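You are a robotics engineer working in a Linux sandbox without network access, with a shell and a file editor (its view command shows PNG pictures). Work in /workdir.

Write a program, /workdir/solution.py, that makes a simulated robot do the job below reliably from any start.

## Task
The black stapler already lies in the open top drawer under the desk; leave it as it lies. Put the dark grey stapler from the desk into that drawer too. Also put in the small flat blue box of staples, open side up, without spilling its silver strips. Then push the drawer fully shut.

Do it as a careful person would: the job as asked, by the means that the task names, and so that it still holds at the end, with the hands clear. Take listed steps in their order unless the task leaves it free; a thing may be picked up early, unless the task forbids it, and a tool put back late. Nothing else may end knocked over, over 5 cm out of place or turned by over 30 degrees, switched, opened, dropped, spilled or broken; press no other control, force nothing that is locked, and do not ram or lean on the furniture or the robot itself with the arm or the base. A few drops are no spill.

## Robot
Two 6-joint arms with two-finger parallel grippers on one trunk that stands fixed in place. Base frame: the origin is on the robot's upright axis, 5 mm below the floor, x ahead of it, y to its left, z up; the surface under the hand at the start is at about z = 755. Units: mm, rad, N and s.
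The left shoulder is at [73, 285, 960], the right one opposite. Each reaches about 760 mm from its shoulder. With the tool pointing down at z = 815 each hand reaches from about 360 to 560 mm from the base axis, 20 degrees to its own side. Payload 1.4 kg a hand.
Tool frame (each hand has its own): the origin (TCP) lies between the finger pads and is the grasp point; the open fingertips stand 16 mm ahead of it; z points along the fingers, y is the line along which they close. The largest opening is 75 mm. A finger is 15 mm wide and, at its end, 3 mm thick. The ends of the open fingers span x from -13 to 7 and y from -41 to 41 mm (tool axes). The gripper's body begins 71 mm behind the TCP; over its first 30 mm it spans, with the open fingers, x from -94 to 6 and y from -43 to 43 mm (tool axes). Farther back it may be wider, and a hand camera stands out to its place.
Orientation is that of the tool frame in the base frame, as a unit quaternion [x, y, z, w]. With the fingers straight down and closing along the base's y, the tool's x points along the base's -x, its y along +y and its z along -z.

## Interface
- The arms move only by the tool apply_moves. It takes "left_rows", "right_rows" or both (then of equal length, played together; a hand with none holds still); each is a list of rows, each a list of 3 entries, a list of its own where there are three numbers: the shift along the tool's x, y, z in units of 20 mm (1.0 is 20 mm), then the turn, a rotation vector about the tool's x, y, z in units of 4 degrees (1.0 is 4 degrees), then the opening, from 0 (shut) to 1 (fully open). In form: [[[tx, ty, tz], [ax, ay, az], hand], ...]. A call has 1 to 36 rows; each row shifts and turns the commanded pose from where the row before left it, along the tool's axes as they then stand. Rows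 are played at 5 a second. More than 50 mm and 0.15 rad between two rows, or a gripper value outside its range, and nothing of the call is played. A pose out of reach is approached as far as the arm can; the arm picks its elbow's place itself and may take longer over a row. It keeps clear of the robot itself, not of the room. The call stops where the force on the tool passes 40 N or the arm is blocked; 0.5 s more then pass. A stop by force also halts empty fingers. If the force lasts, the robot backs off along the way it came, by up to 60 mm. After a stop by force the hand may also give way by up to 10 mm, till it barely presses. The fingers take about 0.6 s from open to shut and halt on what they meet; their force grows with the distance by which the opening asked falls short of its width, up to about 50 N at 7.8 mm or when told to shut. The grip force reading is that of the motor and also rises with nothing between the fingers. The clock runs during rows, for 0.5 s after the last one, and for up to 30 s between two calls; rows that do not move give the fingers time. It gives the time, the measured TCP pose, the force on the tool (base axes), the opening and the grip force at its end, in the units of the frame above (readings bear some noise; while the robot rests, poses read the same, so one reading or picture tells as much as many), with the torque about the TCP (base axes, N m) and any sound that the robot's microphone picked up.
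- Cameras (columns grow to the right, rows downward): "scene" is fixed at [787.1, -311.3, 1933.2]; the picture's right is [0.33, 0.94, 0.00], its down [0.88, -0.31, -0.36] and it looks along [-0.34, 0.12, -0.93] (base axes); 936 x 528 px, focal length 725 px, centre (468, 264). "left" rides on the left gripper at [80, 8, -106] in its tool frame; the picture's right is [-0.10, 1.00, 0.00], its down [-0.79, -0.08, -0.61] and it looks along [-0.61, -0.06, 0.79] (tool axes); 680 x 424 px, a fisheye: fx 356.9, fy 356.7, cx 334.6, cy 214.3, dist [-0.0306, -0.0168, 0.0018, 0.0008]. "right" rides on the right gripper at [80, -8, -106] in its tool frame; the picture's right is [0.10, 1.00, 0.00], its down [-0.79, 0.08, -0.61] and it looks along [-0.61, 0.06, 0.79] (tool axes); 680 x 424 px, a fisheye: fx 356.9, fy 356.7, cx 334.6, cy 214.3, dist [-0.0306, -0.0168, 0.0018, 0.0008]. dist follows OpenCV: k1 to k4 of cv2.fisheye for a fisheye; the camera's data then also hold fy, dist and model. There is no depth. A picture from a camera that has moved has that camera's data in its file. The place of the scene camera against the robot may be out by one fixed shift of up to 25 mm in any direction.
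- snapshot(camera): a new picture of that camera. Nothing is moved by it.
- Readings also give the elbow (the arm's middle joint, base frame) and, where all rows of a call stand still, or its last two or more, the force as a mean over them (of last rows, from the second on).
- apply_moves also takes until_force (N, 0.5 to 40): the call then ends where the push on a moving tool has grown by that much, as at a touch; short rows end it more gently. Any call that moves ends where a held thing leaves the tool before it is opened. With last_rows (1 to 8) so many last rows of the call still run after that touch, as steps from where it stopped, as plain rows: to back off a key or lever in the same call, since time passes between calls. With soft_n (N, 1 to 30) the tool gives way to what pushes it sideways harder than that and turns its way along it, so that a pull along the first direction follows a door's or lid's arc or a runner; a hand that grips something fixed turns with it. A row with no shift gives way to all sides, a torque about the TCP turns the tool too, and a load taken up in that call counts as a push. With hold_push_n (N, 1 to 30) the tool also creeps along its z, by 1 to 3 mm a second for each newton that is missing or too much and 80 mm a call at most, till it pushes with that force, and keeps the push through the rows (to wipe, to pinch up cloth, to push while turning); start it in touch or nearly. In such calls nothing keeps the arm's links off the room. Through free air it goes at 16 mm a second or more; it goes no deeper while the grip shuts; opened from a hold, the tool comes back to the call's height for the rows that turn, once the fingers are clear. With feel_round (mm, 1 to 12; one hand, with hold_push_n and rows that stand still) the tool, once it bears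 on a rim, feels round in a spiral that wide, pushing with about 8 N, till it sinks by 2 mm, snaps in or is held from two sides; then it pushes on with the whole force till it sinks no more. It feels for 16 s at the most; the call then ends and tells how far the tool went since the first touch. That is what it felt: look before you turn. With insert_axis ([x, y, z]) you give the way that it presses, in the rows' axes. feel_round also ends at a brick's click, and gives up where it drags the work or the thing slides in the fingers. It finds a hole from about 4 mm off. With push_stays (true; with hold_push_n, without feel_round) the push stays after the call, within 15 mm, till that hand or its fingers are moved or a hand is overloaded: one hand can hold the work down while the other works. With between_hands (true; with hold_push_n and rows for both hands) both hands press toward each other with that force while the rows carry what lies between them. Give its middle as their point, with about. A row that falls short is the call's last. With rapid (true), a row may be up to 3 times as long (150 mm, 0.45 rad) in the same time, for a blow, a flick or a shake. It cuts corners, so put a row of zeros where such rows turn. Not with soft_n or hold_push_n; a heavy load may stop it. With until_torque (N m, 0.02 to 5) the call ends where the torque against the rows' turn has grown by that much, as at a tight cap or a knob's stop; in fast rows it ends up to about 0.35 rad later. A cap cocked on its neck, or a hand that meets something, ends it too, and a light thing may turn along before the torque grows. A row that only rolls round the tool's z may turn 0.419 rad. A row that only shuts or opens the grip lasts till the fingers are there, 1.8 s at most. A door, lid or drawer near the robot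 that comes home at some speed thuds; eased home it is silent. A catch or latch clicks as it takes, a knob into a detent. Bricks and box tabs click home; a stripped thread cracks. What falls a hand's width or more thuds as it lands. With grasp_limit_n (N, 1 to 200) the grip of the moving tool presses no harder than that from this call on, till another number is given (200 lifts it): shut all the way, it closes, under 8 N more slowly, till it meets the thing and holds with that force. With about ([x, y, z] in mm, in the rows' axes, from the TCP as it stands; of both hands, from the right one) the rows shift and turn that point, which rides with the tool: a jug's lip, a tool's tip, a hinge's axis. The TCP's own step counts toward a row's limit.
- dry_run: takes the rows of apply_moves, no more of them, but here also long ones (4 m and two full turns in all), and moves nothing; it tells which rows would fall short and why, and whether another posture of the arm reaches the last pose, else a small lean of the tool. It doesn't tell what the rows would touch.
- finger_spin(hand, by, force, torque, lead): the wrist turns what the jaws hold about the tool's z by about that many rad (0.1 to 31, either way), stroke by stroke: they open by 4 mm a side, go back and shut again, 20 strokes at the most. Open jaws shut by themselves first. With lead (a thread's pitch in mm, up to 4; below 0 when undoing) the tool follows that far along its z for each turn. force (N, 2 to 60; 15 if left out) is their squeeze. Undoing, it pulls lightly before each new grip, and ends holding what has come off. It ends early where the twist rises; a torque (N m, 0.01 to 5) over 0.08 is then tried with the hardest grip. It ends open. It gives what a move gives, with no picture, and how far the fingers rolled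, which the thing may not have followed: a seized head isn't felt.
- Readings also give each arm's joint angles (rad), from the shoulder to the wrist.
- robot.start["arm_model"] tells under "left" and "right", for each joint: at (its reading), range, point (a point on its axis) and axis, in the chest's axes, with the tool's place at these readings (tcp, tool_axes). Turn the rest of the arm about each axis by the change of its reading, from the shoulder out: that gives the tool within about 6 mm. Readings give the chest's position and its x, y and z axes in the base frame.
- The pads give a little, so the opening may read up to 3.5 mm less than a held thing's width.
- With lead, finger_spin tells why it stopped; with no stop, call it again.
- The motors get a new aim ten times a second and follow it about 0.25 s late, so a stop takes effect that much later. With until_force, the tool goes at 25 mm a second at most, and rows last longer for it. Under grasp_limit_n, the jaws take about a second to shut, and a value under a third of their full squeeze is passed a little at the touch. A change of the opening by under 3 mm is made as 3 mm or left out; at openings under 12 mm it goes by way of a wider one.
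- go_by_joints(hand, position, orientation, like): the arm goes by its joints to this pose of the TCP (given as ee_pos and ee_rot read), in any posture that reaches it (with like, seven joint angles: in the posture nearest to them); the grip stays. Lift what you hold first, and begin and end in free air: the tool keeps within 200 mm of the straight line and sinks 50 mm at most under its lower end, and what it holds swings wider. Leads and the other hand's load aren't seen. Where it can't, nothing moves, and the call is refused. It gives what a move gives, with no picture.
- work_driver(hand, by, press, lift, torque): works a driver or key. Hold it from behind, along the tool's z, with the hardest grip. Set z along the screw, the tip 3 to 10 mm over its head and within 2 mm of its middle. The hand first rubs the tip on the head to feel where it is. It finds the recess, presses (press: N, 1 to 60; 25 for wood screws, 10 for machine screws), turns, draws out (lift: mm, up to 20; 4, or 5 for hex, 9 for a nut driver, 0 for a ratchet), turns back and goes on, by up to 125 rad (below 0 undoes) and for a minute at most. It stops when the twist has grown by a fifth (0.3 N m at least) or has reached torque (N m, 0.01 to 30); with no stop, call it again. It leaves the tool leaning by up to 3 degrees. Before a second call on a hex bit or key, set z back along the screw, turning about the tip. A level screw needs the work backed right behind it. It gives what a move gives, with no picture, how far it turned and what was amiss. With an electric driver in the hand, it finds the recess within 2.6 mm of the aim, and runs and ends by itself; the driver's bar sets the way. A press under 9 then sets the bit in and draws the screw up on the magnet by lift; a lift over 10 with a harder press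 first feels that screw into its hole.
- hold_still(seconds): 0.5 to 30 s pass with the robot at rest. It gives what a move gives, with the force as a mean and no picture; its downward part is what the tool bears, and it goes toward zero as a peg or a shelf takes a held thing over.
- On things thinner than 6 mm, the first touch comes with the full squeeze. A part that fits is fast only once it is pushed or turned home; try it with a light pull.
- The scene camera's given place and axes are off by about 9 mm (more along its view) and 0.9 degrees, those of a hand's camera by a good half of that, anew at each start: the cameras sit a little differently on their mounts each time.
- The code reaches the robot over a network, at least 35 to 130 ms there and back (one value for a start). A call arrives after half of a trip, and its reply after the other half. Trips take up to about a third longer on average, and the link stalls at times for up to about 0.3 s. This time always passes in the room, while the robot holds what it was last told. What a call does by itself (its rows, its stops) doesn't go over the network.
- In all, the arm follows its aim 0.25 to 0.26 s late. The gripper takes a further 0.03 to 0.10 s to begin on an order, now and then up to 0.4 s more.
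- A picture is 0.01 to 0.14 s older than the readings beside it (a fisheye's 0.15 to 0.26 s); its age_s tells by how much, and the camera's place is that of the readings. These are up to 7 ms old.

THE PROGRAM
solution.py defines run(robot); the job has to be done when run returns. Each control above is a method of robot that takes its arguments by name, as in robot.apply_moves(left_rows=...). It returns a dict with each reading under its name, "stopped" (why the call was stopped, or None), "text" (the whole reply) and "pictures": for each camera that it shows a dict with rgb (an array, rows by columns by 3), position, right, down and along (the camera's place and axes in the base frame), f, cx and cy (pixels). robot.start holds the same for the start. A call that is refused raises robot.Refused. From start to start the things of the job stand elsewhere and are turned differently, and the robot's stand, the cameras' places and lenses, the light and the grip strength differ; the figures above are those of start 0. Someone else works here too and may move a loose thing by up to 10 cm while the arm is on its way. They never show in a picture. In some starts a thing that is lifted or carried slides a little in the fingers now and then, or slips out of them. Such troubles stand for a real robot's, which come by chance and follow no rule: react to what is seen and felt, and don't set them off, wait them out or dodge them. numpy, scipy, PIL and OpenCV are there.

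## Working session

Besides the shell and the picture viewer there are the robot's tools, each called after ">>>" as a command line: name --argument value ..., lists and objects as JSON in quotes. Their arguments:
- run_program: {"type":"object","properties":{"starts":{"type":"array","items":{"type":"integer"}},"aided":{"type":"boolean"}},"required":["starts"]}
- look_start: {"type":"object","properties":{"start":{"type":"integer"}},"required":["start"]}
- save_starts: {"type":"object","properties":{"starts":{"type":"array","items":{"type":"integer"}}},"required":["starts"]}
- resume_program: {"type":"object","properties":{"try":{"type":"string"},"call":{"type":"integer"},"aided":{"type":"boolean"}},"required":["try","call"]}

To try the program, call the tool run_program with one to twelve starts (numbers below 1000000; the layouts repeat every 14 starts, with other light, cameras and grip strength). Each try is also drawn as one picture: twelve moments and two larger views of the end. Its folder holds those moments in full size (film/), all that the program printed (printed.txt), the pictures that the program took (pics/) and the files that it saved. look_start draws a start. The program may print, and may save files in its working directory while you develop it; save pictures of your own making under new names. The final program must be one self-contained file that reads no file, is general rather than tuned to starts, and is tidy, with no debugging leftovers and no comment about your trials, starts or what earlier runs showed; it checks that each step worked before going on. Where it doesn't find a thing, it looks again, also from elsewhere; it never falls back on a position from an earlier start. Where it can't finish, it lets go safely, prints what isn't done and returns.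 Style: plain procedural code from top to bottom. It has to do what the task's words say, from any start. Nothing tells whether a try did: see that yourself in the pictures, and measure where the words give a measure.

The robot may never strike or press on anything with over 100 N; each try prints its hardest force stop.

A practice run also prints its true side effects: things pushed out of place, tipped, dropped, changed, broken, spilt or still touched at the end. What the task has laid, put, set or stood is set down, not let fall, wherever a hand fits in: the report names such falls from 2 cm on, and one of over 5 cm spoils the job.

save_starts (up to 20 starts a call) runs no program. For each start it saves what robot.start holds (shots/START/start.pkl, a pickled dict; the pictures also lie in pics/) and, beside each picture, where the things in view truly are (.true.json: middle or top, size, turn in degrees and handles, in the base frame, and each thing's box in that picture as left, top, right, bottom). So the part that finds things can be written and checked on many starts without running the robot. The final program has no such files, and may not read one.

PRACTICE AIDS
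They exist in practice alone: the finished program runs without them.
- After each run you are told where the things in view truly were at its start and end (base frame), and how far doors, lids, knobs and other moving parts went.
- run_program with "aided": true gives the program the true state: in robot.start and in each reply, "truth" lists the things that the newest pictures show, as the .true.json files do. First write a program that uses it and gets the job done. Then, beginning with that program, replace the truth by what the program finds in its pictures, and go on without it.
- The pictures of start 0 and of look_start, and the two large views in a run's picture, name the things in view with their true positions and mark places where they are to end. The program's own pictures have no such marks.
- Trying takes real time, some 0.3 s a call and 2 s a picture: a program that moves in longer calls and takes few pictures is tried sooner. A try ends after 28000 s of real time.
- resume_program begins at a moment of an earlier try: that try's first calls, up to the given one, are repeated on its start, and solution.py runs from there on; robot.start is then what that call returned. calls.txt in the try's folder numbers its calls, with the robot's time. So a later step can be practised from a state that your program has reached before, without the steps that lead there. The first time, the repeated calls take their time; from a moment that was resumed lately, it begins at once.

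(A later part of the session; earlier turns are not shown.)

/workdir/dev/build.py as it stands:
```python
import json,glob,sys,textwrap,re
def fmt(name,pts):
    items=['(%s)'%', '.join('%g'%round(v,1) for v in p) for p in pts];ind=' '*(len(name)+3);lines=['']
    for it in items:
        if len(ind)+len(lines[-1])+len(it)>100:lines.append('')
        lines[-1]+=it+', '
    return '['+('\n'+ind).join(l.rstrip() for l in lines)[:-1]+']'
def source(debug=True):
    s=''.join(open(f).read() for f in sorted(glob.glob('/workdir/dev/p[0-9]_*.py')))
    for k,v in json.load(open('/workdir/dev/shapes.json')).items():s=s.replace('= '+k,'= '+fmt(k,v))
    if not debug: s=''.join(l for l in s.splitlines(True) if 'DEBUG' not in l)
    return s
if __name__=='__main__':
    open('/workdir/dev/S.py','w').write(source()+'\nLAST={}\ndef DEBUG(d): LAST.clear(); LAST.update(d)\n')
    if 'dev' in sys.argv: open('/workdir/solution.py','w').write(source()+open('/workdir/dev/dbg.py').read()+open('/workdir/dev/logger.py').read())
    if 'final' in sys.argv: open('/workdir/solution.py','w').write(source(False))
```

View /workdir/dev/v.png

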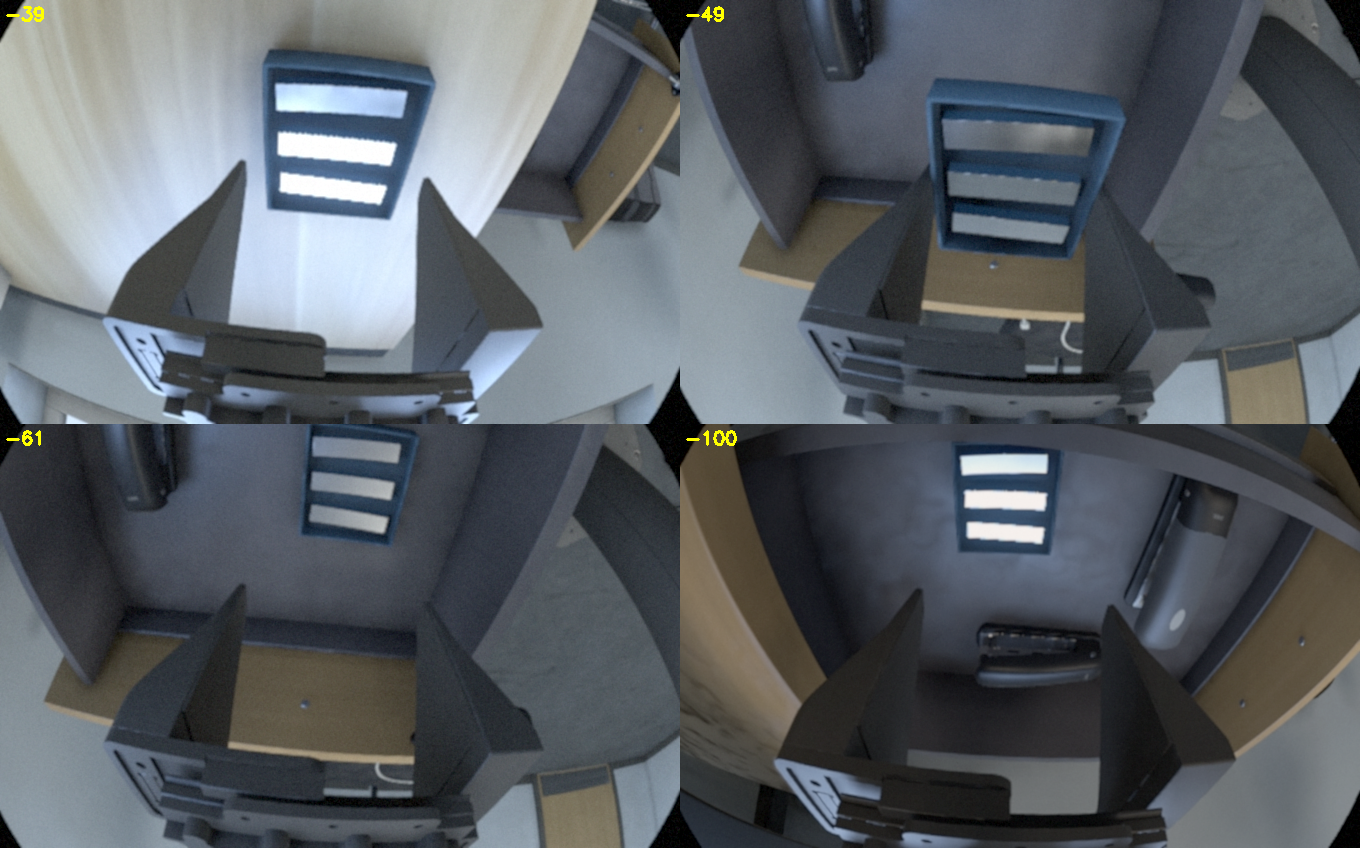

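```bash
cd /workdir/dev && wc -l p*.py dbg.py build.py && cat p1_base.py p2*.py
```

```text
  141 p1_base.py
   86 p2_shapes.py
  393 p3_vision.py
   48 p4_find.py
  276 p5_plan.py
  150 p6_move.py
  222 p7_job.py
   28 dbg.py
   16 build.py
 1360 total
"""Put the grey stapler and the box of staples into the open top drawer, then shut the drawer.

Lengths are in mm, angles in rad, poses are 4 x 4 matrices. The desk frame has its origin in the
middle of the open drawer's floor, y along the way the drawer opens and z up.

Every picture is matched against the outlines of the furniture, the things and the fingers. That
tells where they are, and it also calibrates the cameras and the arms against the desk.
"""
import itertools

import cv2
import numpy as np
from scipy.linalg import block_diag
from scipy.ndimage import map_coordinates
from scipy.spatial import ConvexHull
from scipy.spatial.transform import Rotation

HANDS = ("right", "left")
SIDE = {"left": 1, "right": -1}
OTHER = {"left": "right", "right": "left"}


# ---------------------------------------------------------------- poses

def shift(x=0.0, y=0.0, z=0.0):
    """A translation; arrays give a stack of poses."""
    xyz = np.stack(np.broadcast_arrays(x, y, z), -1)
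    pose = np.tile(np.eye(4), xyz.shape[:-1] + (1, 1))
    pose[..., :3, 3] = xyz
    return pose


def turn(axis, angle):
    """A rotation about "x", "y" or "z"; an array of angles gives a stack of poses."""
    i, j = {"x": (1, 2), "y": (2, 0), "z": (0, 1)}[axis]
    pose = np.tile(np.eye(4), np.shape(angle) + (1, 1))
    pose[..., i, i] = pose[..., j, j] = np.cos(angle)
    pose[..., j, i] = np.sin(angle)
    pose[..., i, j] = -np.sin(angle)
    return pose


def make_pose(position, rotation):
    pose = shift(*position)
    pose[:3, :3] = rotation.as_matrix()
    return pose


def from_vector(vector):
    return make_pose(vector[:3], Rotation.from_rotvec(vector[3:]))


def to_vector(pose):
    return np.r_[pose[:3, 3], Rotation.from_matrix(pose[:3, :3]).as_rotvec()]


def invert(pose):
    return np.linalg.inv(pose)


def apply(pose, points):
    """Points (n x 3) moved by a pose or by each pose of a stack."""
    return points @ np.swapaxes(pose[..., :3, :3], -1, -2) + pose[..., None, :3, 3]


def length(vectors):
    return np.linalg.norm(vectors, axis=-1)


def unit(vectors):
    return vectors / np.maximum(length(vectors), 1e-9)[..., None]


def wrap(angle):
    return (angle + np.pi) % (2 * np.pi) - np.pi


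def grid(*axes):
    """All combinations of the given values, as one flat array for each axis."""
    return [values.ravel() for values in np.meshgrid(*axes, indexing="ij")]


def between(start, end, step, turn_step):
    """Poses along the straight way from start (left out) to end."""
    way = to_vector(invert(start) @ end)
    count = max(1, int(np.ceil(max(length(way[:3]) / step, length(way[3:]) / turn_step))))
    return [start @ from_vector(way * k / count) for k in range(1, count + 1)]


# ---------------------------------------------------------------- the arms

ARM_BASE = np.array([60.0, 300.0, 960.0])
SHOULDER_OUT, UPPER_ARM, FOREARM, FOREARM_RISE, WRIST = 20.0, 264.0, 245.0, 60.0, 74.0
TOOL_LENGTH, TOOL_OFFSET = 166.3, 44.0
JOINT_LOW = np.array([-2.58, -1.53, 0.04, -1.535, 0.04, -2.059])
JOINT_HIGH = np.array([3.01, 2.059, 3.05, 1.535, 3.10, 2.059])
FULL_GAP, FINGERTIP = 75.0, 16.0


def arm_frames(hand, joints):
    """Poses of the shoulder, the elbow, the two wrist joints and the tool in the base frame."""
    q, side = np.moveaxis(joints, -1, 0), SIDE[hand]
    root = shift(*(ARM_BASE * [1, side, 1])) @ turn("z", -side * q[0])
    shoulder = root @ shift(SHOULDER_OUT) @ turn("y", q[1])
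    elbow = shoulder @ shift(z=UPPER_ARM) @ turn("y", q[2] - np.pi / 2)
    wrist = elbow @ shift(FOREARM, 0, FOREARM_RISE) @ turn("y", q[3])
    flange = wrist @ shift(WRIST) @ turn("z", side * (q[4] - np.pi / 2)) @ turn("x", -side * q[5])
    tool = flange @ shift(TOOL_LENGTH, 0, -TOOL_OFFSET) @ turn("y", np.pi / 2)
    return shoulder, elbow, wrist, flange, tool


def solve_joints(hand, tool, errors=0.0):
    """Joint angles for tool poses in the base frame, and the reach to spare (below 0: none).
    The errors of the joints' readings shift their ranges."""
    side = SIDE[hand]
    across, along = tool[..., :3, 0], tool[..., :3, 2]
    centre = tool[..., :3, 3] - TOOL_LENGTH * along - TOOL_OFFSET * across - ARM_BASE * [1, side, 1]
    heading = np.arctan2(centre[..., 1], centre[..., 0])
    local = turn("z", -heading) @ tool
    pitch = np.arctan2(-local[..., 2, 2], local[..., 0, 2])
    swing = np.arcsin(np.clip(local[..., 1, 2], -1, 1))
    rest = turn("z", -swing) @ turn("y", -pitch) @ local
    roll = np.arctan2(rest[..., 2, 1], rest[..., 1, 1])
    out = length(centre[..., :2]) - SHOULDER_OUT - WRIST * np.cos(pitch)
    up = centre[..., 2] + WRIST * np.sin(pitch)
    span, fore = np.hypot(out, up), np.hypot(FOREARM, FOREARM_RISE)
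    bend = np.arccos(np.clip((span**2 - UPPER_ARM**2 - fore**2) / (2 * UPPER_ARM * fore), -1, 1))
    lift = np.arctan2(out, up) - np.arctan2(fore * np.sin(bend), UPPER_ARM + fore * np.cos(bend))
    elbow = bend + np.arctan2(FOREARM_RISE, FOREARM)
    joints = np.stack([-side * heading, lift, elbow, wrap(pitch - lift - elbow + np.pi / 2),
                       np.pi / 2 + side * swing, -side * roll], -1)
    free = np.minimum(joints - errors - JOINT_LOW, JOINT_HIGH + errors - joints).min(-1)
    return joints, np.minimum(UPPER_ARM + fore - span, 150 * free)


def joint_loads(frames):
    """Rough gravity torques on the three pitch joints, to which their sag is proportional."""
    points = np.array([frame[:2, 3] for frame in frames])
    out = length(points - points[0])
    weights = np.array([0, 13, 8, 9, 5]) / 1000
    return np.array([weights[k + 1:] @ (out[k + 1:] - out[k]) for k in range(3)])


# ---------------------------------------------------------------- shapes

def solid(points, look=None, group=None):
    """A convex body. Its look is the picture channel in which its outline shows and whether it is
    brighter (1) or darker (-1) than what is behind it. Bodies of one group merge in a picture."""
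    points = np.array(points, float)
    faces = np.unique(ConvexHull(points).equations.round(5), axis=0)
    return {"points": points, "faces": faces, "look": look, "group": group}


def block(x, y, z):
    return list(itertools.product(x, y, z))


def mirrored(points):
    return np.r_[points, np.array(points) * [1, -1, 1]]


GREY, WOOD, RED = range(3)
DESK_TOP, DESK_EDGE, DESK_END = 280.0, -166.2, 212.5
CABINET_TOP, CABINET_FRONT = 149.2, -145.9
DRAWER_HALF, DRAWER_FRONT, WALL_TOP, FRONT_TOP = 145.6, 168.0, 92.8, 123.7
HANDLE_FRONT, HANDLE_TOP, HANDLE_BOTTOM = 228.0, 92.4, 82.0
DRAWER_TRAVEL = 341.0

DESK = [solid(block((-550, DESK_END), (-480, DESK_EDGE), (DESK_TOP - 0.2, DESK_TOP)), (GREY, 1), "top"),
        solid(block((-900, DESK_END), (-800, DESK_EDGE), (DESK_TOP - 0.2, DESK_TOP)), None, "top"),
        solid(block((-900, DESK_END - 3), (-800, DESK_EDGE - 3), (210, DESK_TOP - 4))),
        solid(block((-198.2, 204.5), (-240, CABINET_FRONT), (131.2, CABINET_TOP)), (WOOD, 1), "wood"),
        solid(block((-198, 203), (-162, CABINET_FRONT), (-400, -28)), None, "wood")]
DRAWER = [solid(block((-198.1, 203), (179.7, 195), (-25.2, FRONT_TOP)), (WOOD, 1), "wood"),
          solid(block((-85.1, 76.7), (216.6, 228.6), (HANDLE_BOTTOM, HANDLE_TOP)), (GREY, 1)),
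          solid(block((147.5, 159.8), (-200, 179), (WALL_TOP - 0.2, WALL_TOP)), (GREY, 1)),
          solid(block((-157.9, -DRAWER_HALF), (-200, 179), (WALL_TOP - 0.2, WALL_TOP)), (GREY, 1)),
          solid(block((150, 157), (-200, 176), (-15, WALL_TOP - 4))),
          solid(block((-155, -148), (-200, 176), (-15, WALL_TOP - 4))),
          solid(block((-165, 167), (-200, 176), (-20, -5)))]

FINGER_TIP = FINGER_TIP_
FINGER_ROOT = FINGER_ROOT_
FINGERS = {side: [solid(np.array(FINGER_TIP) * [1, side, 1], (GREY, -1), "hand"),
                  solid(np.array(FINGER_ROOT) * [1, side, 1], (GREY, -1), "hand"),
                  solid(np.array(block((-70, 4), (0, 33), (-75, -52))) * [1, side, 1], None, "hand")]
           for side in (1, -1)}
PALM = [solid(block((-94, 8), (-60, 60), (-110, -66)), None, "hand")]

# The things have their origin in the middle of their underside and x along their length.
STAPLER_BASE = STAPLER_BASE_
STAPLER_LEVER = STAPLER_LEVER_
SHAPES = {name: [solid(mirrored(part) * scale, (RED, -1), name) for part in (STAPLER_BASE, STAPLER_LEVER)]
          for name, scale in (("stapler", 1), ("black stapler", (0.9, 0.82, 0.9)))}
SHAPES["box"] = [solid(block((-42, 42), (-32.7, 32.7), (0, 14)), (RED, -1), "box")]
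CORNERS = {name: np.concatenate([part["points"] for part in shape]) for name, shape in SHAPES.items()}
SIZE = {name: abs(corners).max(0) * [2, 2, 1] for name, corners in CORNERS.items()}

# Balls (x, y, z, radius) that cover the arm, in the frames that arm_frames gives.
UPPER_ARM_BALLS = np.array([(0, 0, z, 45) for z in range(0, 265, 44)], float)
FOREARM_BALLS = np.array([(x, 0, 60, 42) for x in range(20, 246, 45)], float)
WRIST_BALLS = np.array([(0, 0, 0, 45), (40, 0, 45, 40), (74, 0, 65, 42), (74, 0, 0, 38)], float)
HAND_BALLS = np.array([(-44, 0, -125, 40), (89, -7, -118, 20), (89, 7, -118, 20)]
                      + [(x, 0, -122, 13) for x in (10, 35, 60)]
                      + [(x, y, -88, 19) for x in (-78, -44, -10) for y in (-28, 28)], float)
FINGER_BALLS = np.array([(0, 1, 9, 7), (-5, 1, -5, 11), (-4, 4, -24, 12), (-24, 4, -24, 12),
                         (-5, 7, -43, 14), (-42, 6, -44, 13), (-6, 10, -62, 15),
                         (-40, 10, -62, 15), (-76, 10, -64, 15)], float)
MAST_BALLS = np.array([(-50, 0, z, 35) for z in range(880, 1700, 40)], float)
CHEST = np.array([(-78, -433, 800), (166, 433, 861)], float)


def moved_balls(pose, balls):
    centres = apply(pose, balls[:, :3])
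    return np.concatenate([centres, np.broadcast_to(balls[:, 3:], centres.shape[:-1] + (1,))], -1)


def finger_balls(gap):
    one = FINGER_BALLS + [0, gap / 2, 0, 0]
    return np.r_[one, one * [1, -1, 1, 1]]


def arm_balls(frames):
    """Balls over an arm and its hand, without the fingers."""
    shoulder, elbow, wrist, _, tool = frames
    return np.concatenate([moved_balls(shoulder, UPPER_ARM_BALLS), moved_balls(elbow, FOREARM_BALLS),
                           moved_balls(wrist, WRIST_BALLS), moved_balls(tool, HAND_BALLS)], -2)
```

```bash
cd /workdir/dev && cat p3*.py p4*.py
```

```text
# ---------------------------------------------------------------- calibration

# One vector holds all that the pictures calibrate; these are its parts.
DESK_PLACE, SLID, SCENE_MOUNT = slice(0, 4), 4, slice(5, 11)
ARM_PART = {hand: {"joints": slice(at, at + 6), "sag": slice(at + 6, at + 9),
                   "root": slice(at + 9, at + 12), "mount": slice(at + 12, at + 18)}
            for hand, at in (("right", 11), ("left", 29))}
ARM_DOUBT = np.r_[np.radians([0.7, 1, 1, 3.5, 2.5, 2.5, 0.06, 0.08, 0.4]), 7, 7, 7,
                  3.5, 3.5, 6, np.radians([0.4] * 3)]
FIRST_DOUBT = np.r_[30, 30, 12, 0.06, 8, 15, 15, 18, np.radians([0.8] * 3), ARM_DOUBT, ARM_DOUBT]
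USUAL_SAG = np.radians([0.08, 0.03, 0.4])
JOINT_PLAY = np.radians([0.1, 0.12, 0.12, 0.25, 0.25, 0.25])
USUAL_FLOOR_HEIGHT = 470.0
STATE_SIZE = len(FIRST_DOUBT)


def desk_pose(state):
    x, y, z, yaw = state[DESK_PLACE]
    return shift(x, y, z) @ turn("z", yaw)


def read_joints(reading, hand):
    return np.delete(reading[hand + "_joint angles"], 2)


def read_pose(reading, hand):
    return make_pose(reading[hand + "_ee_pos"], Rotation.from_quat(reading[hand + "_ee_rot"]))


def joint_errors(state, hand, joints):
    """How far the joints truly lie from their readings."""
    part = ARM_PART[hand]
    sag = (USUAL_SAG + state[part["sag"]]) * joint_loads(arm_frames(hand, joints))
    return state[part["joints"]] + np.r_[0, sag, 0, 0]


def arm_to_desk(job, hand, state=None):
    """From the frame in which an arm is reckoned to the desk frame. The tool's read position is
    nearly right in the posture that the arm starts in, whatever the errors of its joints."""
    state = job["state"] if state is None else state
    first = job["first joints"][hand]
    read, true = arm_frames(hand, np.array([first, first + joint_errors(state, hand, first)]))[-1]
    return invert(desk_pose(state)) @ shift(*(read[:3, 3] - true[:3, 3] + state[ARM_PART[hand]["root"]]))


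def true_frames(job, hand, joints, state=None, play=0.0):
    """The arm's frames in the desk frame, for read joint angles."""
    state = job["state"] if state is None else state
    frames = arm_frames(hand, joints + joint_errors(state, hand, joints) + play)
    return arm_to_desk(job, hand, state) @ np.array(frames)


def tool_pose(job, hand):
    """Where the tool truly is now, in the desk frame."""
    return true_frames(job, hand, read_joints(job["reading"], hand))[-1]


def pose_to_read(job, hand, pose):
    """What the tool's pose reads when it is truly at this pose of the desk frame."""
    joints, _ = solve_joints(hand, invert(arm_to_desk(job, hand)) @ pose)
    return arm_frames(hand, joints - joint_errors(job["state"], hand, joints))[-1]


# ---------------------------------------------------------------- pictures

def make_shot(camera, picture, reading):
    rgb = cv2.GaussianBlur(picture["rgb"].astype(np.float32), (0, 0), 0.8)
    axes = np.array([picture["right"], picture["down"], picture["along"]]).T
    pose = make_pose(picture["position"], Rotation.from_matrix(axes))
    if camera != "scene":
        pose = invert(arm_frames(camera, read_joints(reading, camera))[-1]) @ pose
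    return {"camera": camera, "reading": reading, "mount": pose, "rgb": rgb,
            "channels": [rgb.mean(2), 1.5 * (rgb[..., 0] - 0.8 * rgb[..., 2]), rgb[..., 0]],
            "focal": np.array([picture["f"], picture.get("fy", picture["f"])]),
            "centre": np.array([picture["cx"], picture["cy"]]), "size": np.array(rgb.shape[1::-1]),
            "fisheye": picture["dist"] if picture.get("model") == "fisheye" else None}


def take_shot(job, camera):
    picture = job["robot"].snapshot(camera=camera)["pictures"][camera]
    return make_shot(camera, picture, job["reading"])


def bent_angle(shot, angle):
    return angle * np.polyval(np.r_[shot["fisheye"][::-1], 1], angle**2)


def project(shot, points):
    """Pixels of points that are given in the camera's frame."""
    if shot["fisheye"] is None:
        flat = points[..., :2] / np.maximum(points[..., 2:], 1e-3)
    else:
        angle = np.arctan2(length(points[..., :2]), points[..., 2])
        flat = unit(points[..., :2]) * bent_angle(shot, np.minimum(angle, 1.6))[..., None]
    return flat * shot["focal"] + shot["centre"]


def sight_rays(shot, pixels):
    flat = (pixels - shot["centre"]) / shot["focal"]
    if shot["fisheye"] is None:
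        return unit(np.concatenate([flat, np.ones_like(flat[..., :1])], -1))
    table = np.linspace(0, 1.6, 200)
    angle = np.interp(length(flat), bent_angle(shot, table), table)[..., None]
    return np.concatenate([unit(flat) * np.sin(angle), np.cos(angle)], -1)


def in_picture(shot, pixels):
    inside = ((pixels > 5) & (pixels < shot["size"] - 6)).all(-1)
    if shot["fisheye"] is not None:
        inside &= length((pixels - shot["centre"]) / shot["focal"]) < 0.94
    return inside


def sample(image, pixels):
    return map_coordinates(image, [pixels[..., 1], pixels[..., 0]], order=1, mode="nearest")


def camera_pose(job, shot, state=None, play=0.0):
    """The camera's pose in the desk frame."""
    state = job["state"] if state is None else state
    camera = shot["camera"]
    if camera == "scene":
        return invert(desk_pose(state)) @ shot["mount"] @ from_vector(state[SCENE_MOUNT])
    tool = true_frames(job, camera, read_joints(shot["reading"], camera), state, play)[-1]
    return tool @ shot["mount"] @ from_vector(state[ARM_PART[camera]["mount"]])


def ray_hits(body, view, rays, grow=0.0):
    """How far the camera's rays go before they meet a solid (inf: they miss it)."""
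    normals = body["faces"][:, :3] @ view[:3, :3].T
    height = body["faces"][:, 3] - normals @ view[:3, 3] - grow
    slope = rays @ normals.T + 1e-12
    enter = np.where(slope < 0, -height / slope, -np.inf).max(-1)
    leave = np.where(slope > 0, -height / slope, np.inf).min(-1)
    return np.where((enter < leave) & (enter > 0), enter, np.inf)


def robot_hits(job, shot, view, rays):
    """The same for the robot's chest, mast and arms, but for the arm that bears the camera."""
    base = view @ invert(desk_pose(job["state"]))
    balls = [moved_balls(base, MAST_BALLS)]
    for hand in HANDS:
        if hand != shot["camera"]:
            frames = view @ true_frames(job, hand, read_joints(shot["reading"], hand))
            fingers = finger_balls(shot["reading"][hand + "_finger_gap"])
            balls += [arm_balls(frames), moved_balls(frames[-1], fingers)]
    balls = np.concatenate(balls)
    along = rays @ balls[:, :3].T
    met = (along > 0) & (length(balls[:, :3])**2 - along**2 < (balls[:, 3] + 12)**2)
    return np.minimum(np.where(met, along, np.inf).min(-1),
                      ray_hits(solid(block(*CHEST.T)), base, rays, 10))


# ---------------------------------------------------------------- matching outlines

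def bodies_in(shot, things):
    """The rigid bodies that a picture is matched against, in the order that views_of keeps."""
    hand = [] if shot["camera"] == "scene" else [FINGERS[1], FINGERS[-1], PALM]
    return [SHAPES[thing["name"]] for thing in things] + [DESK, DRAWER] + hand


def views_of(job, shot, things, values):
    """Each body's pose in the camera's frame. The values are the calibration, the play in the
    joints and, for each thing, a move from its expected pose along its own axes."""
    state, play, moves = np.split(values, [STATE_SIZE, STATE_SIZE + 6])
    desk = invert(camera_pose(job, shot, state, play))
    views, frames, hand = [desk, desk @ shift(y=-state[SLID])], {"desk": desk}, shot["camera"]
    if hand != "scene":
        tool = frames["tool"] = invert(shot["mount"] @ from_vector(state[ARM_PART[hand]["mount"]]))
        half = shot["reading"][hand + "_finger_gap"] / 2
        views += [tool @ shift(y=half), tool @ shift(y=-half), tool]
    return np.array([frames[thing["frame"]] @ thing["pose"] @ from_vector(move)
                     for thing, move in zip(things, moves.reshape(-1, 6))] + views)


def silhouette(shot, body, view, spacing):
    """Points on a solid's outline, with their pixels and the outward directions in the picture."""
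    corners = apply(view, body["points"])
    hull = ConvexHull(np.r_[corners, np.zeros((1, 3))], qhull_options="QJ")
    through_eye = (hull.simplices == len(corners)).any(1)
    start, end = corners[np.sort(hull.simplices[through_eye])[:, :2].T]
    spans = length(unit(start) - unit(end)) * shot["focal"][0] / spacing
    marks = np.arange(0.5, spans.sum())
    edge = np.searchsorted(np.cumsum(spans), marks)
    share = 1 - (np.cumsum(spans)[edge] - marks) / spans[edge]
    start, end, outward = start[edge], end[edge], hull.equations[through_eye, :3][edge]
    share = share * length(start) / (share * length(start) + (1 - share) * length(end))
    points = start + share[:, None] * (end - start)
    pixels = project(shot, points)
    normals = unit(project(shot, points + 0.1 * unit(end - start)) - pixels)[:, ::-1] * [1, -1]
    normals *= np.sign(((project(shot, points + 0.1 * outward) - pixels) * normals).sum(1))[:, None]
    keep = in_picture(shot, pixels)
    return points[keep], pixels[keep], normals[keep]


def outline(shot, bodies, views, spacings):
    """The visible outline points of all bodies, as a table of columns."""
    solids = [(k, part) for k, body in enumerate(bodies) for part in body]
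    columns = []
    for k, part in solids:
        if part["look"] is None:
            continue
        points, pixels, normals = silhouette(shot, part, views[k], spacings[k])
        beside = sight_rays(shot, pixels + 2 * normals)
        seen = np.ones(len(points), bool)
        for j, other in solids:
            if other is part:
                continue
            if part["group"] and part["group"] == other["group"]:
                seen &= np.isinf(ray_hits(other, views[j], beside))
            else:
                seen &= ray_hits(other, views[j], unit(points), 1.5) > length(points) - 12
        count = seen.sum()
        columns.append((np.full(count, k), apply(invert(views[k]), points[seen]), pixels[seen],
                        normals[seen] * -part["look"][1], np.full(count, part["look"][0])))
    return dict(zip(("body", "point", "pixel", "uphill", "channel"), map(np.concatenate, zip(*columns))))


def rows_of(table, which):
    return {name: column[which] for name, column in table.items()}


def points_of(edges, views):
    return apply(views[edges["body"]], edges["point"][:, None])[:, 0]


def find_edges(shot, edges, reach):
    """How far along its normal each outline point finds an edge of the right sense, and if it does."""
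    steps = np.arange(-reach - 1.5, reach + 1.6, 0.5)
    uphill = edges["uphill"][:, None, None]
    pixels = (edges["pixel"][:, None, None] + uphill * steps[:, None]
              + uphill[..., ::-1] * [1, -1] * np.array([-1.5, 0, 1.5])[:, None, None])
    profile = np.zeros((len(pixels), len(steps)))
    for k, image in enumerate(shot["channels"]):
        profile[edges["channel"] == k] = sample(image, pixels[edges["channel"] == k]).mean(1)
    rise = profile[:, 4:] - profile[:, :-4]
    before, here, after, steps = rise[:, :-2], rise[:, 1:-1], rise[:, 2:], steps[3:-3]
    peaks = np.where((here >= before) & (here >= after) & (here > 4), here, 0)
    best = np.arange(len(peaks)), np.argmax(peaks * np.exp(-0.5 * (steps / reach)**2), 1)
    fine = 0.25 * (before - after)[best] / np.minimum((before - 2 * here + after)[best], -1e-6)
    found = peaks[best] > 0
    return np.where(found, steps[best[1]] + fine, reach), found


DIRECTIONS = 12


def direction_bin(vectors):
    turns = np.arctan2(vectors[..., 1], vectors[..., 0]) / (2 * np.pi)
    return np.round(turns * DIRECTIONS).astype(int) % DIRECTIONS


def edge_distances(shot):
    """For each channel and direction, every pixel's distance to the nearest such edge."""
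    if "distances" not in shot:
        maps = []
        for image in shot["channels"]:
            smooth = cv2.GaussianBlur(image, (0, 0), 1.0)
            dx, dy = cv2.Sobel(smooth, -1, 1, 0), cv2.Sobel(smooth, -1, 0, 1)
            edge = cv2.Canny(dx.astype(np.int16), dy.astype(np.int16), 18, 36, L2gradient=True) > 0
            slope = np.hypot(dx, dy)
            for angle in np.arange(DIRECTIONS) * 2 * np.pi / DIRECTIONS:
                such = edge & (dx * np.cos(angle) + dy * np.sin(angle) > 0.88 * slope)
                maps.append(cv2.distanceTransform((~such).astype(np.uint8), cv2.DIST_L2, 3))
        shot["distances"] = np.minimum(maps, 255).astype(np.uint8)
    return shot["distances"]


def edge_support(shot, channel, uphill, pixels, slack):
    """From 1 where an edge of the right direction passes through a pixel to 0 at the slack."""
    column, row = np.moveaxis(np.clip(np.round(pixels), 0, shot["size"] - 1).astype(int), -1, 0)
    distance = edge_distances(shot)[channel * DIRECTIONS + direction_bin(uphill), row, column]
    return np.maximum(1 - distance / slack, 0) * in_picture(shot, pixels)


def linearise(job, shot, things, values, spread):
    """The outline at these values, and how its pixels move with each value."""
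    views = views_of(job, shot, things, values)
    edges = outline(shot, bodies_in(shot, things), views, [5] * len(things) + [10, 7, 5, 5, 5])
    points = points_of(edges, views)
    edges = rows_of(edges, robot_hits(job, shot, views[len(things)], unit(points)) > length(points))
    index = np.arange(len(values))
    own = [SCENE_MOUNT] if shot["camera"] == "scene" else ARM_PART[shot["camera"]].values()
    flow = np.zeros((len(edges["body"]), 2, len(values)))
    for k in np.concatenate([index[:SLID + 1], index[STATE_SIZE:]] + [index[part] for part in own]):
        step = 1e-3 * spread[k]
        moved = views_of(job, shot, things, values + step * (index == k))
        flow[..., k] = (project(shot, points_of(edges, moved)) - edges["pixel"]) / step
    return edges, flow


def rough_step(shot, edges, flow, doubt):
    """A random search, narrowing round by round, for the change that lays the outline on edges."""
    root = np.linalg.cholesky(doubt)
    _, _, modes = np.linalg.svd((flow @ root).reshape(-1, len(root)), full_matrices=False)
    basis = root @ modes[:14].T
    motion = (flow @ basis).reshape(-1, basis.shape[1])
    random = np.random.default_rng(0)
    mean, spread = np.zeros(basis.shape[1]), 1.4 * np.eye(basis.shape[1])
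    for _ in range(10):
        scatter = np.sqrt(np.mean((motion @ spread * motion).sum(1)))
        if scatter < 1.5:
            break
        tries = random.multivariate_normal(mean, spread, 1000)
        pixels = edges["pixel"] + (tries @ motion.T).reshape(len(tries), -1, 2)
        score = edge_support(shot, edges["channel"], edges["uphill"], pixels, 3 + 0.5 * scatter).mean(1)
        best = tries[np.argsort(0.002 * (tries**2).sum(1) - score)[:60]]
        mean, spread = best.mean(0), 0.9 * np.cov(best.T) + 0.1 * spread
    return basis @ mean


def match(job, shot, things=(), learn=True):
    """Fits the calibration and the things (each a name, a frame, an expected pose and its doubt)
    to a picture. Gives the share of the furniture's outline that was found, and the things with
    their fitted pose, the share of their outline that was found and how much of it is in view."""
    extra = np.concatenate([JOINT_PLAY] + [thing["doubt"] for thing in things])
    prior, doubt = np.r_[job["state"], 0 * extra], block_diag(job["doubt"], np.diag(extra**2))
    spread, belief = np.sqrt(np.diag(doubt)), np.linalg.inv(doubt)
    values = prior + rough_step(shot, *linearise(job, shot, things, prior, spread), doubt)
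    for reach in (8, 5, 3, 3):
        edges, flow = linearise(job, shot, things, values, spread)
        offset, found = find_edges(shot, edges, reach)
        slope = (flow * edges["uphill"][..., None]).sum(1)
        step = np.zeros(len(values))
        for scale in np.linspace(reach / 2, max(reach / 5, 0.7), 5):
            weight = found / (1 + ((offset - slope @ step) / scale)**2)**2 / 1.5**2
            sureness = belief + slope.T * weight @ slope
            step = np.linalg.solve(sureness, slope.T * weight @ offset - belief @ (values - prior))
        values = values + step
    on_edge = found & (abs(offset - slope @ step) < 1.5)
    furniture = np.isin(edges["body"] - len(things), (0, 1))
    quality = on_edge[furniture].sum() / max(furniture.sum(), 20)
    views, fitted = views_of(job, shot, things, values), []
    edges["pixel"] = project(shot, points_of(edges, views))
    for k, thing in enumerate(things):
        mine = edges["body"] == k
        slack = max(1.5, 1.8 * shot["focal"][0] / length(views[k][:3, 3]))
        offset, found = find_edges(shot, rows_of(edges, mine), slack + 1.5)
        on_edge[mine] = found & (abs(offset) < slack)
        corners = project(shot, apply(views[k], CORNERS[thing["name"]])).astype(np.float32)
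        whole = cv2.arcLength(cv2.convexHull(corners), True) / 5
        fitted.append({**thing, "pose": thing["pose"] @ from_vector(values[STATE_SIZE + 6 + 6 * k:][:6]),
                       "found": share_found(thing["name"], edges["point"][mine], on_edge[mine]),
                       "in view": mine.sum() / whole})
    if learn and quality > 0.55:
        job["state"] = values[:STATE_SIZE]
        job["doubt"] = np.linalg.inv(sureness)[:STATE_SIZE, :STATE_SIZE] + np.diag((FIRST_DOUBT / 100)**2)
    shot["view"] = views[len(things)]
    DEBUG(locals())
    return quality, fitted


def share_found(name, points, on_edge):
    """How much of a thing's outline lies on edges; its worst side counts for a third."""
    x, y = (points[:, :2] / SIZE[name][:2]).T
    sides = [on_edge[side] for side in (x > abs(y), -x > abs(y), y > abs(x), -y > abs(x))]
    worst = min((side.mean() for side in sides if len(side) > 2), default=0)
    return (2 * on_edge.sum() / max(len(on_edge), 8) + worst) / 3


def find_desk(job, shot):
    """Looks for the desk with its open drawer anywhere in front of the robot."""
    lines = [((-198, 196, FRONT_TOP), (203, 196, FRONT_TOP), (0, -1, 0), WOOD, 14),
             ((-198, 170, FRONT_TOP), (203, 170, FRONT_TOP), (0, 1, 0), WOOD, 10),
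             ((-198, CABINET_FRONT, 145), (203, CABINET_FRONT, 145), (0, -1, 0), WOOD, 8),
             ((-300, DESK_EDGE, DESK_TOP), (DESK_END, DESK_EDGE, DESK_TOP), (0, -1, 0), GREY, 10),
             ((DESK_END, DESK_EDGE, DESK_TOP), (DESK_END, -400, DESK_TOP), (-1, 0, 0), GREY, 3),
             ((-85, HANDLE_FRONT, HANDLE_TOP), (77, HANDLE_FRONT, HANDLE_TOP), (0, -1, 0), GREY, 6),
             ((-198, 180, FRONT_TOP), (-198, 195, FRONT_TOP), (1, 0, 0), WOOD, 3),
             ((203, 180, FRONT_TOP), (203, 195, FRONT_TOP), (-1, 0, 0), WOOD, 3)]
    points = np.concatenate([np.linspace(start, end, count) for start, end, _, _, count in lines])
    uphill, channel = (np.repeat([line[k] for line in lines], [line[4] for line in lines], 0) for k in (2, 3))
    x, y = grid(np.arange(250, 760, 15), np.arange(-400, 500, 15))
    guesses = []
    for yaw in np.radians(np.arange(-60, 120, 3)):
        views = invert(shot["mount"]) @ shift(x, y, USUAL_FLOOR_HEIGHT) @ turn("z", yaw)
        pixels = project(shot, apply(views, points))
        slopes = project(shot, apply(views, points + uphill)) - pixels
        score = edge_support(shot, channel, slopes, pixels, shot["focal"][0] / 45).mean(1)
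        guesses.append((score.max(), x[score.argmax()], y[score.argmax()], yaw))
    results = []
    for _, x, y, yaw in sorted(guesses, reverse=True)[:8]:
        trial = {**job, "state": np.zeros(STATE_SIZE), "doubt": np.diag(FIRST_DOUBT**2)}
        trial["state"][DESK_PLACE] = x, y, USUAL_FLOOR_HEIGHT, yaw
        results.append((match(trial, shot)[0], trial))
        if results[-1][0] > 0.85:
            break
    quality, trial = max(results, key=lambda result: result[0])
    if quality > 0.65:
        job.update(trial)
    return quality > 0.65


# ---------------------------------------------------------------- finding the things

ON_DESK = {"x": (-420, 200), "y": (-540, DESK_EDGE), "z": DESK_TOP,
           "lookouts": [(-170, -300), (-200, -420), (-40, -320), (-260, -260), (70, -280)]}
IN_DRAWER = {"x": (-130, 130), "y": (-150, 150), "z": 0.0, "lookouts": [(0, 0), (-40, -60), (-40, 80)]}
LEAST_FOUND = {"stapler": 0.7, "box": 0.84, "black stapler": 0.45}
LYING = np.array([8, 8, 0.3, 0.003, 0.003, 0.12])


def lying_thing(name, pose, doubt=LYING):
    return {"name": name, "frame": "desk", "pose": pose, "doubt": doubt}


def likely_poses(job, shot, name, area):
    """The few places in an area where the thing's outline has the most edges under it."""
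    tile, view, guesses = 60, shot["view"], []
    dx, dy = grid(np.arange(-tile / 2, tile / 2, 4), np.arange(-tile / 2, tile / 2, 4))
    middle = area["z"] + CORNERS[name][:, 2].mean()
    for x, y in zip(*grid(*(np.arange(low + tile / 2, high + tile / 2, tile) for low, high in (area["x"], area["y"])))):
        points = apply(view, np.c_[np.r_[x, x + dx], np.r_[y, y + dy], np.full(len(dx) + 1, middle)])
        pixels = project(shot, points)
        if not (in_picture(shot, pixels) & (robot_hits(job, shot, view, unit(points)) > length(points))).any():
            continue
        scale = shot["focal"][0] / length(points[0])
        for yaw in np.radians(np.arange(0, 180 if name == "box" else 360, 15)):
            pose = shift(x, y, area["z"]) @ turn("z", yaw)
            _, rim, outward = silhouette(shot, {"points": CORNERS[name]}, view @ pose, 8 * scale)
            support = edge_support(shot, RED, outward, rim + (pixels[1:] - pixels[0])[:, None], 9 * scale)
            score = support.sum(1) / max(len(rim), 30)
            guesses.append((score.max(), shift(dx[score.argmax()], dy[score.argmax()]) @ pose))
    chosen = []
    for score, pose in sorted(guesses, key=lambda guess: -guess[0]):
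        if score < 0.4 or len(chosen) == 4:
            break
        if all(length(pose[:3, 3] - other[:3, 3]) > 30 or pose[:3, 0] @ other[:3, 0] < 0.5 for other in chosen):
            chosen.append(pose)
    return chosen


def search(job, shot, name, area, expected=None):
    """The pose of the thing if a matched picture shows it in that area, else None."""
    guesses = likely_poses(job, shot, name, area) + ([] if expected is None else [expected])
    fits = [match(job, shot, [lying_thing(name, pose)], learn=False)[1][0] for pose in guesses]
    DEBUG(locals())
    fits = [fit for fit in fits if fit["found"] > LEAST_FOUND[name] and fit["in view"] > 0.6]
    return max(fits, key=lambda fit: fit["found"])["pose"] if fits else None
```

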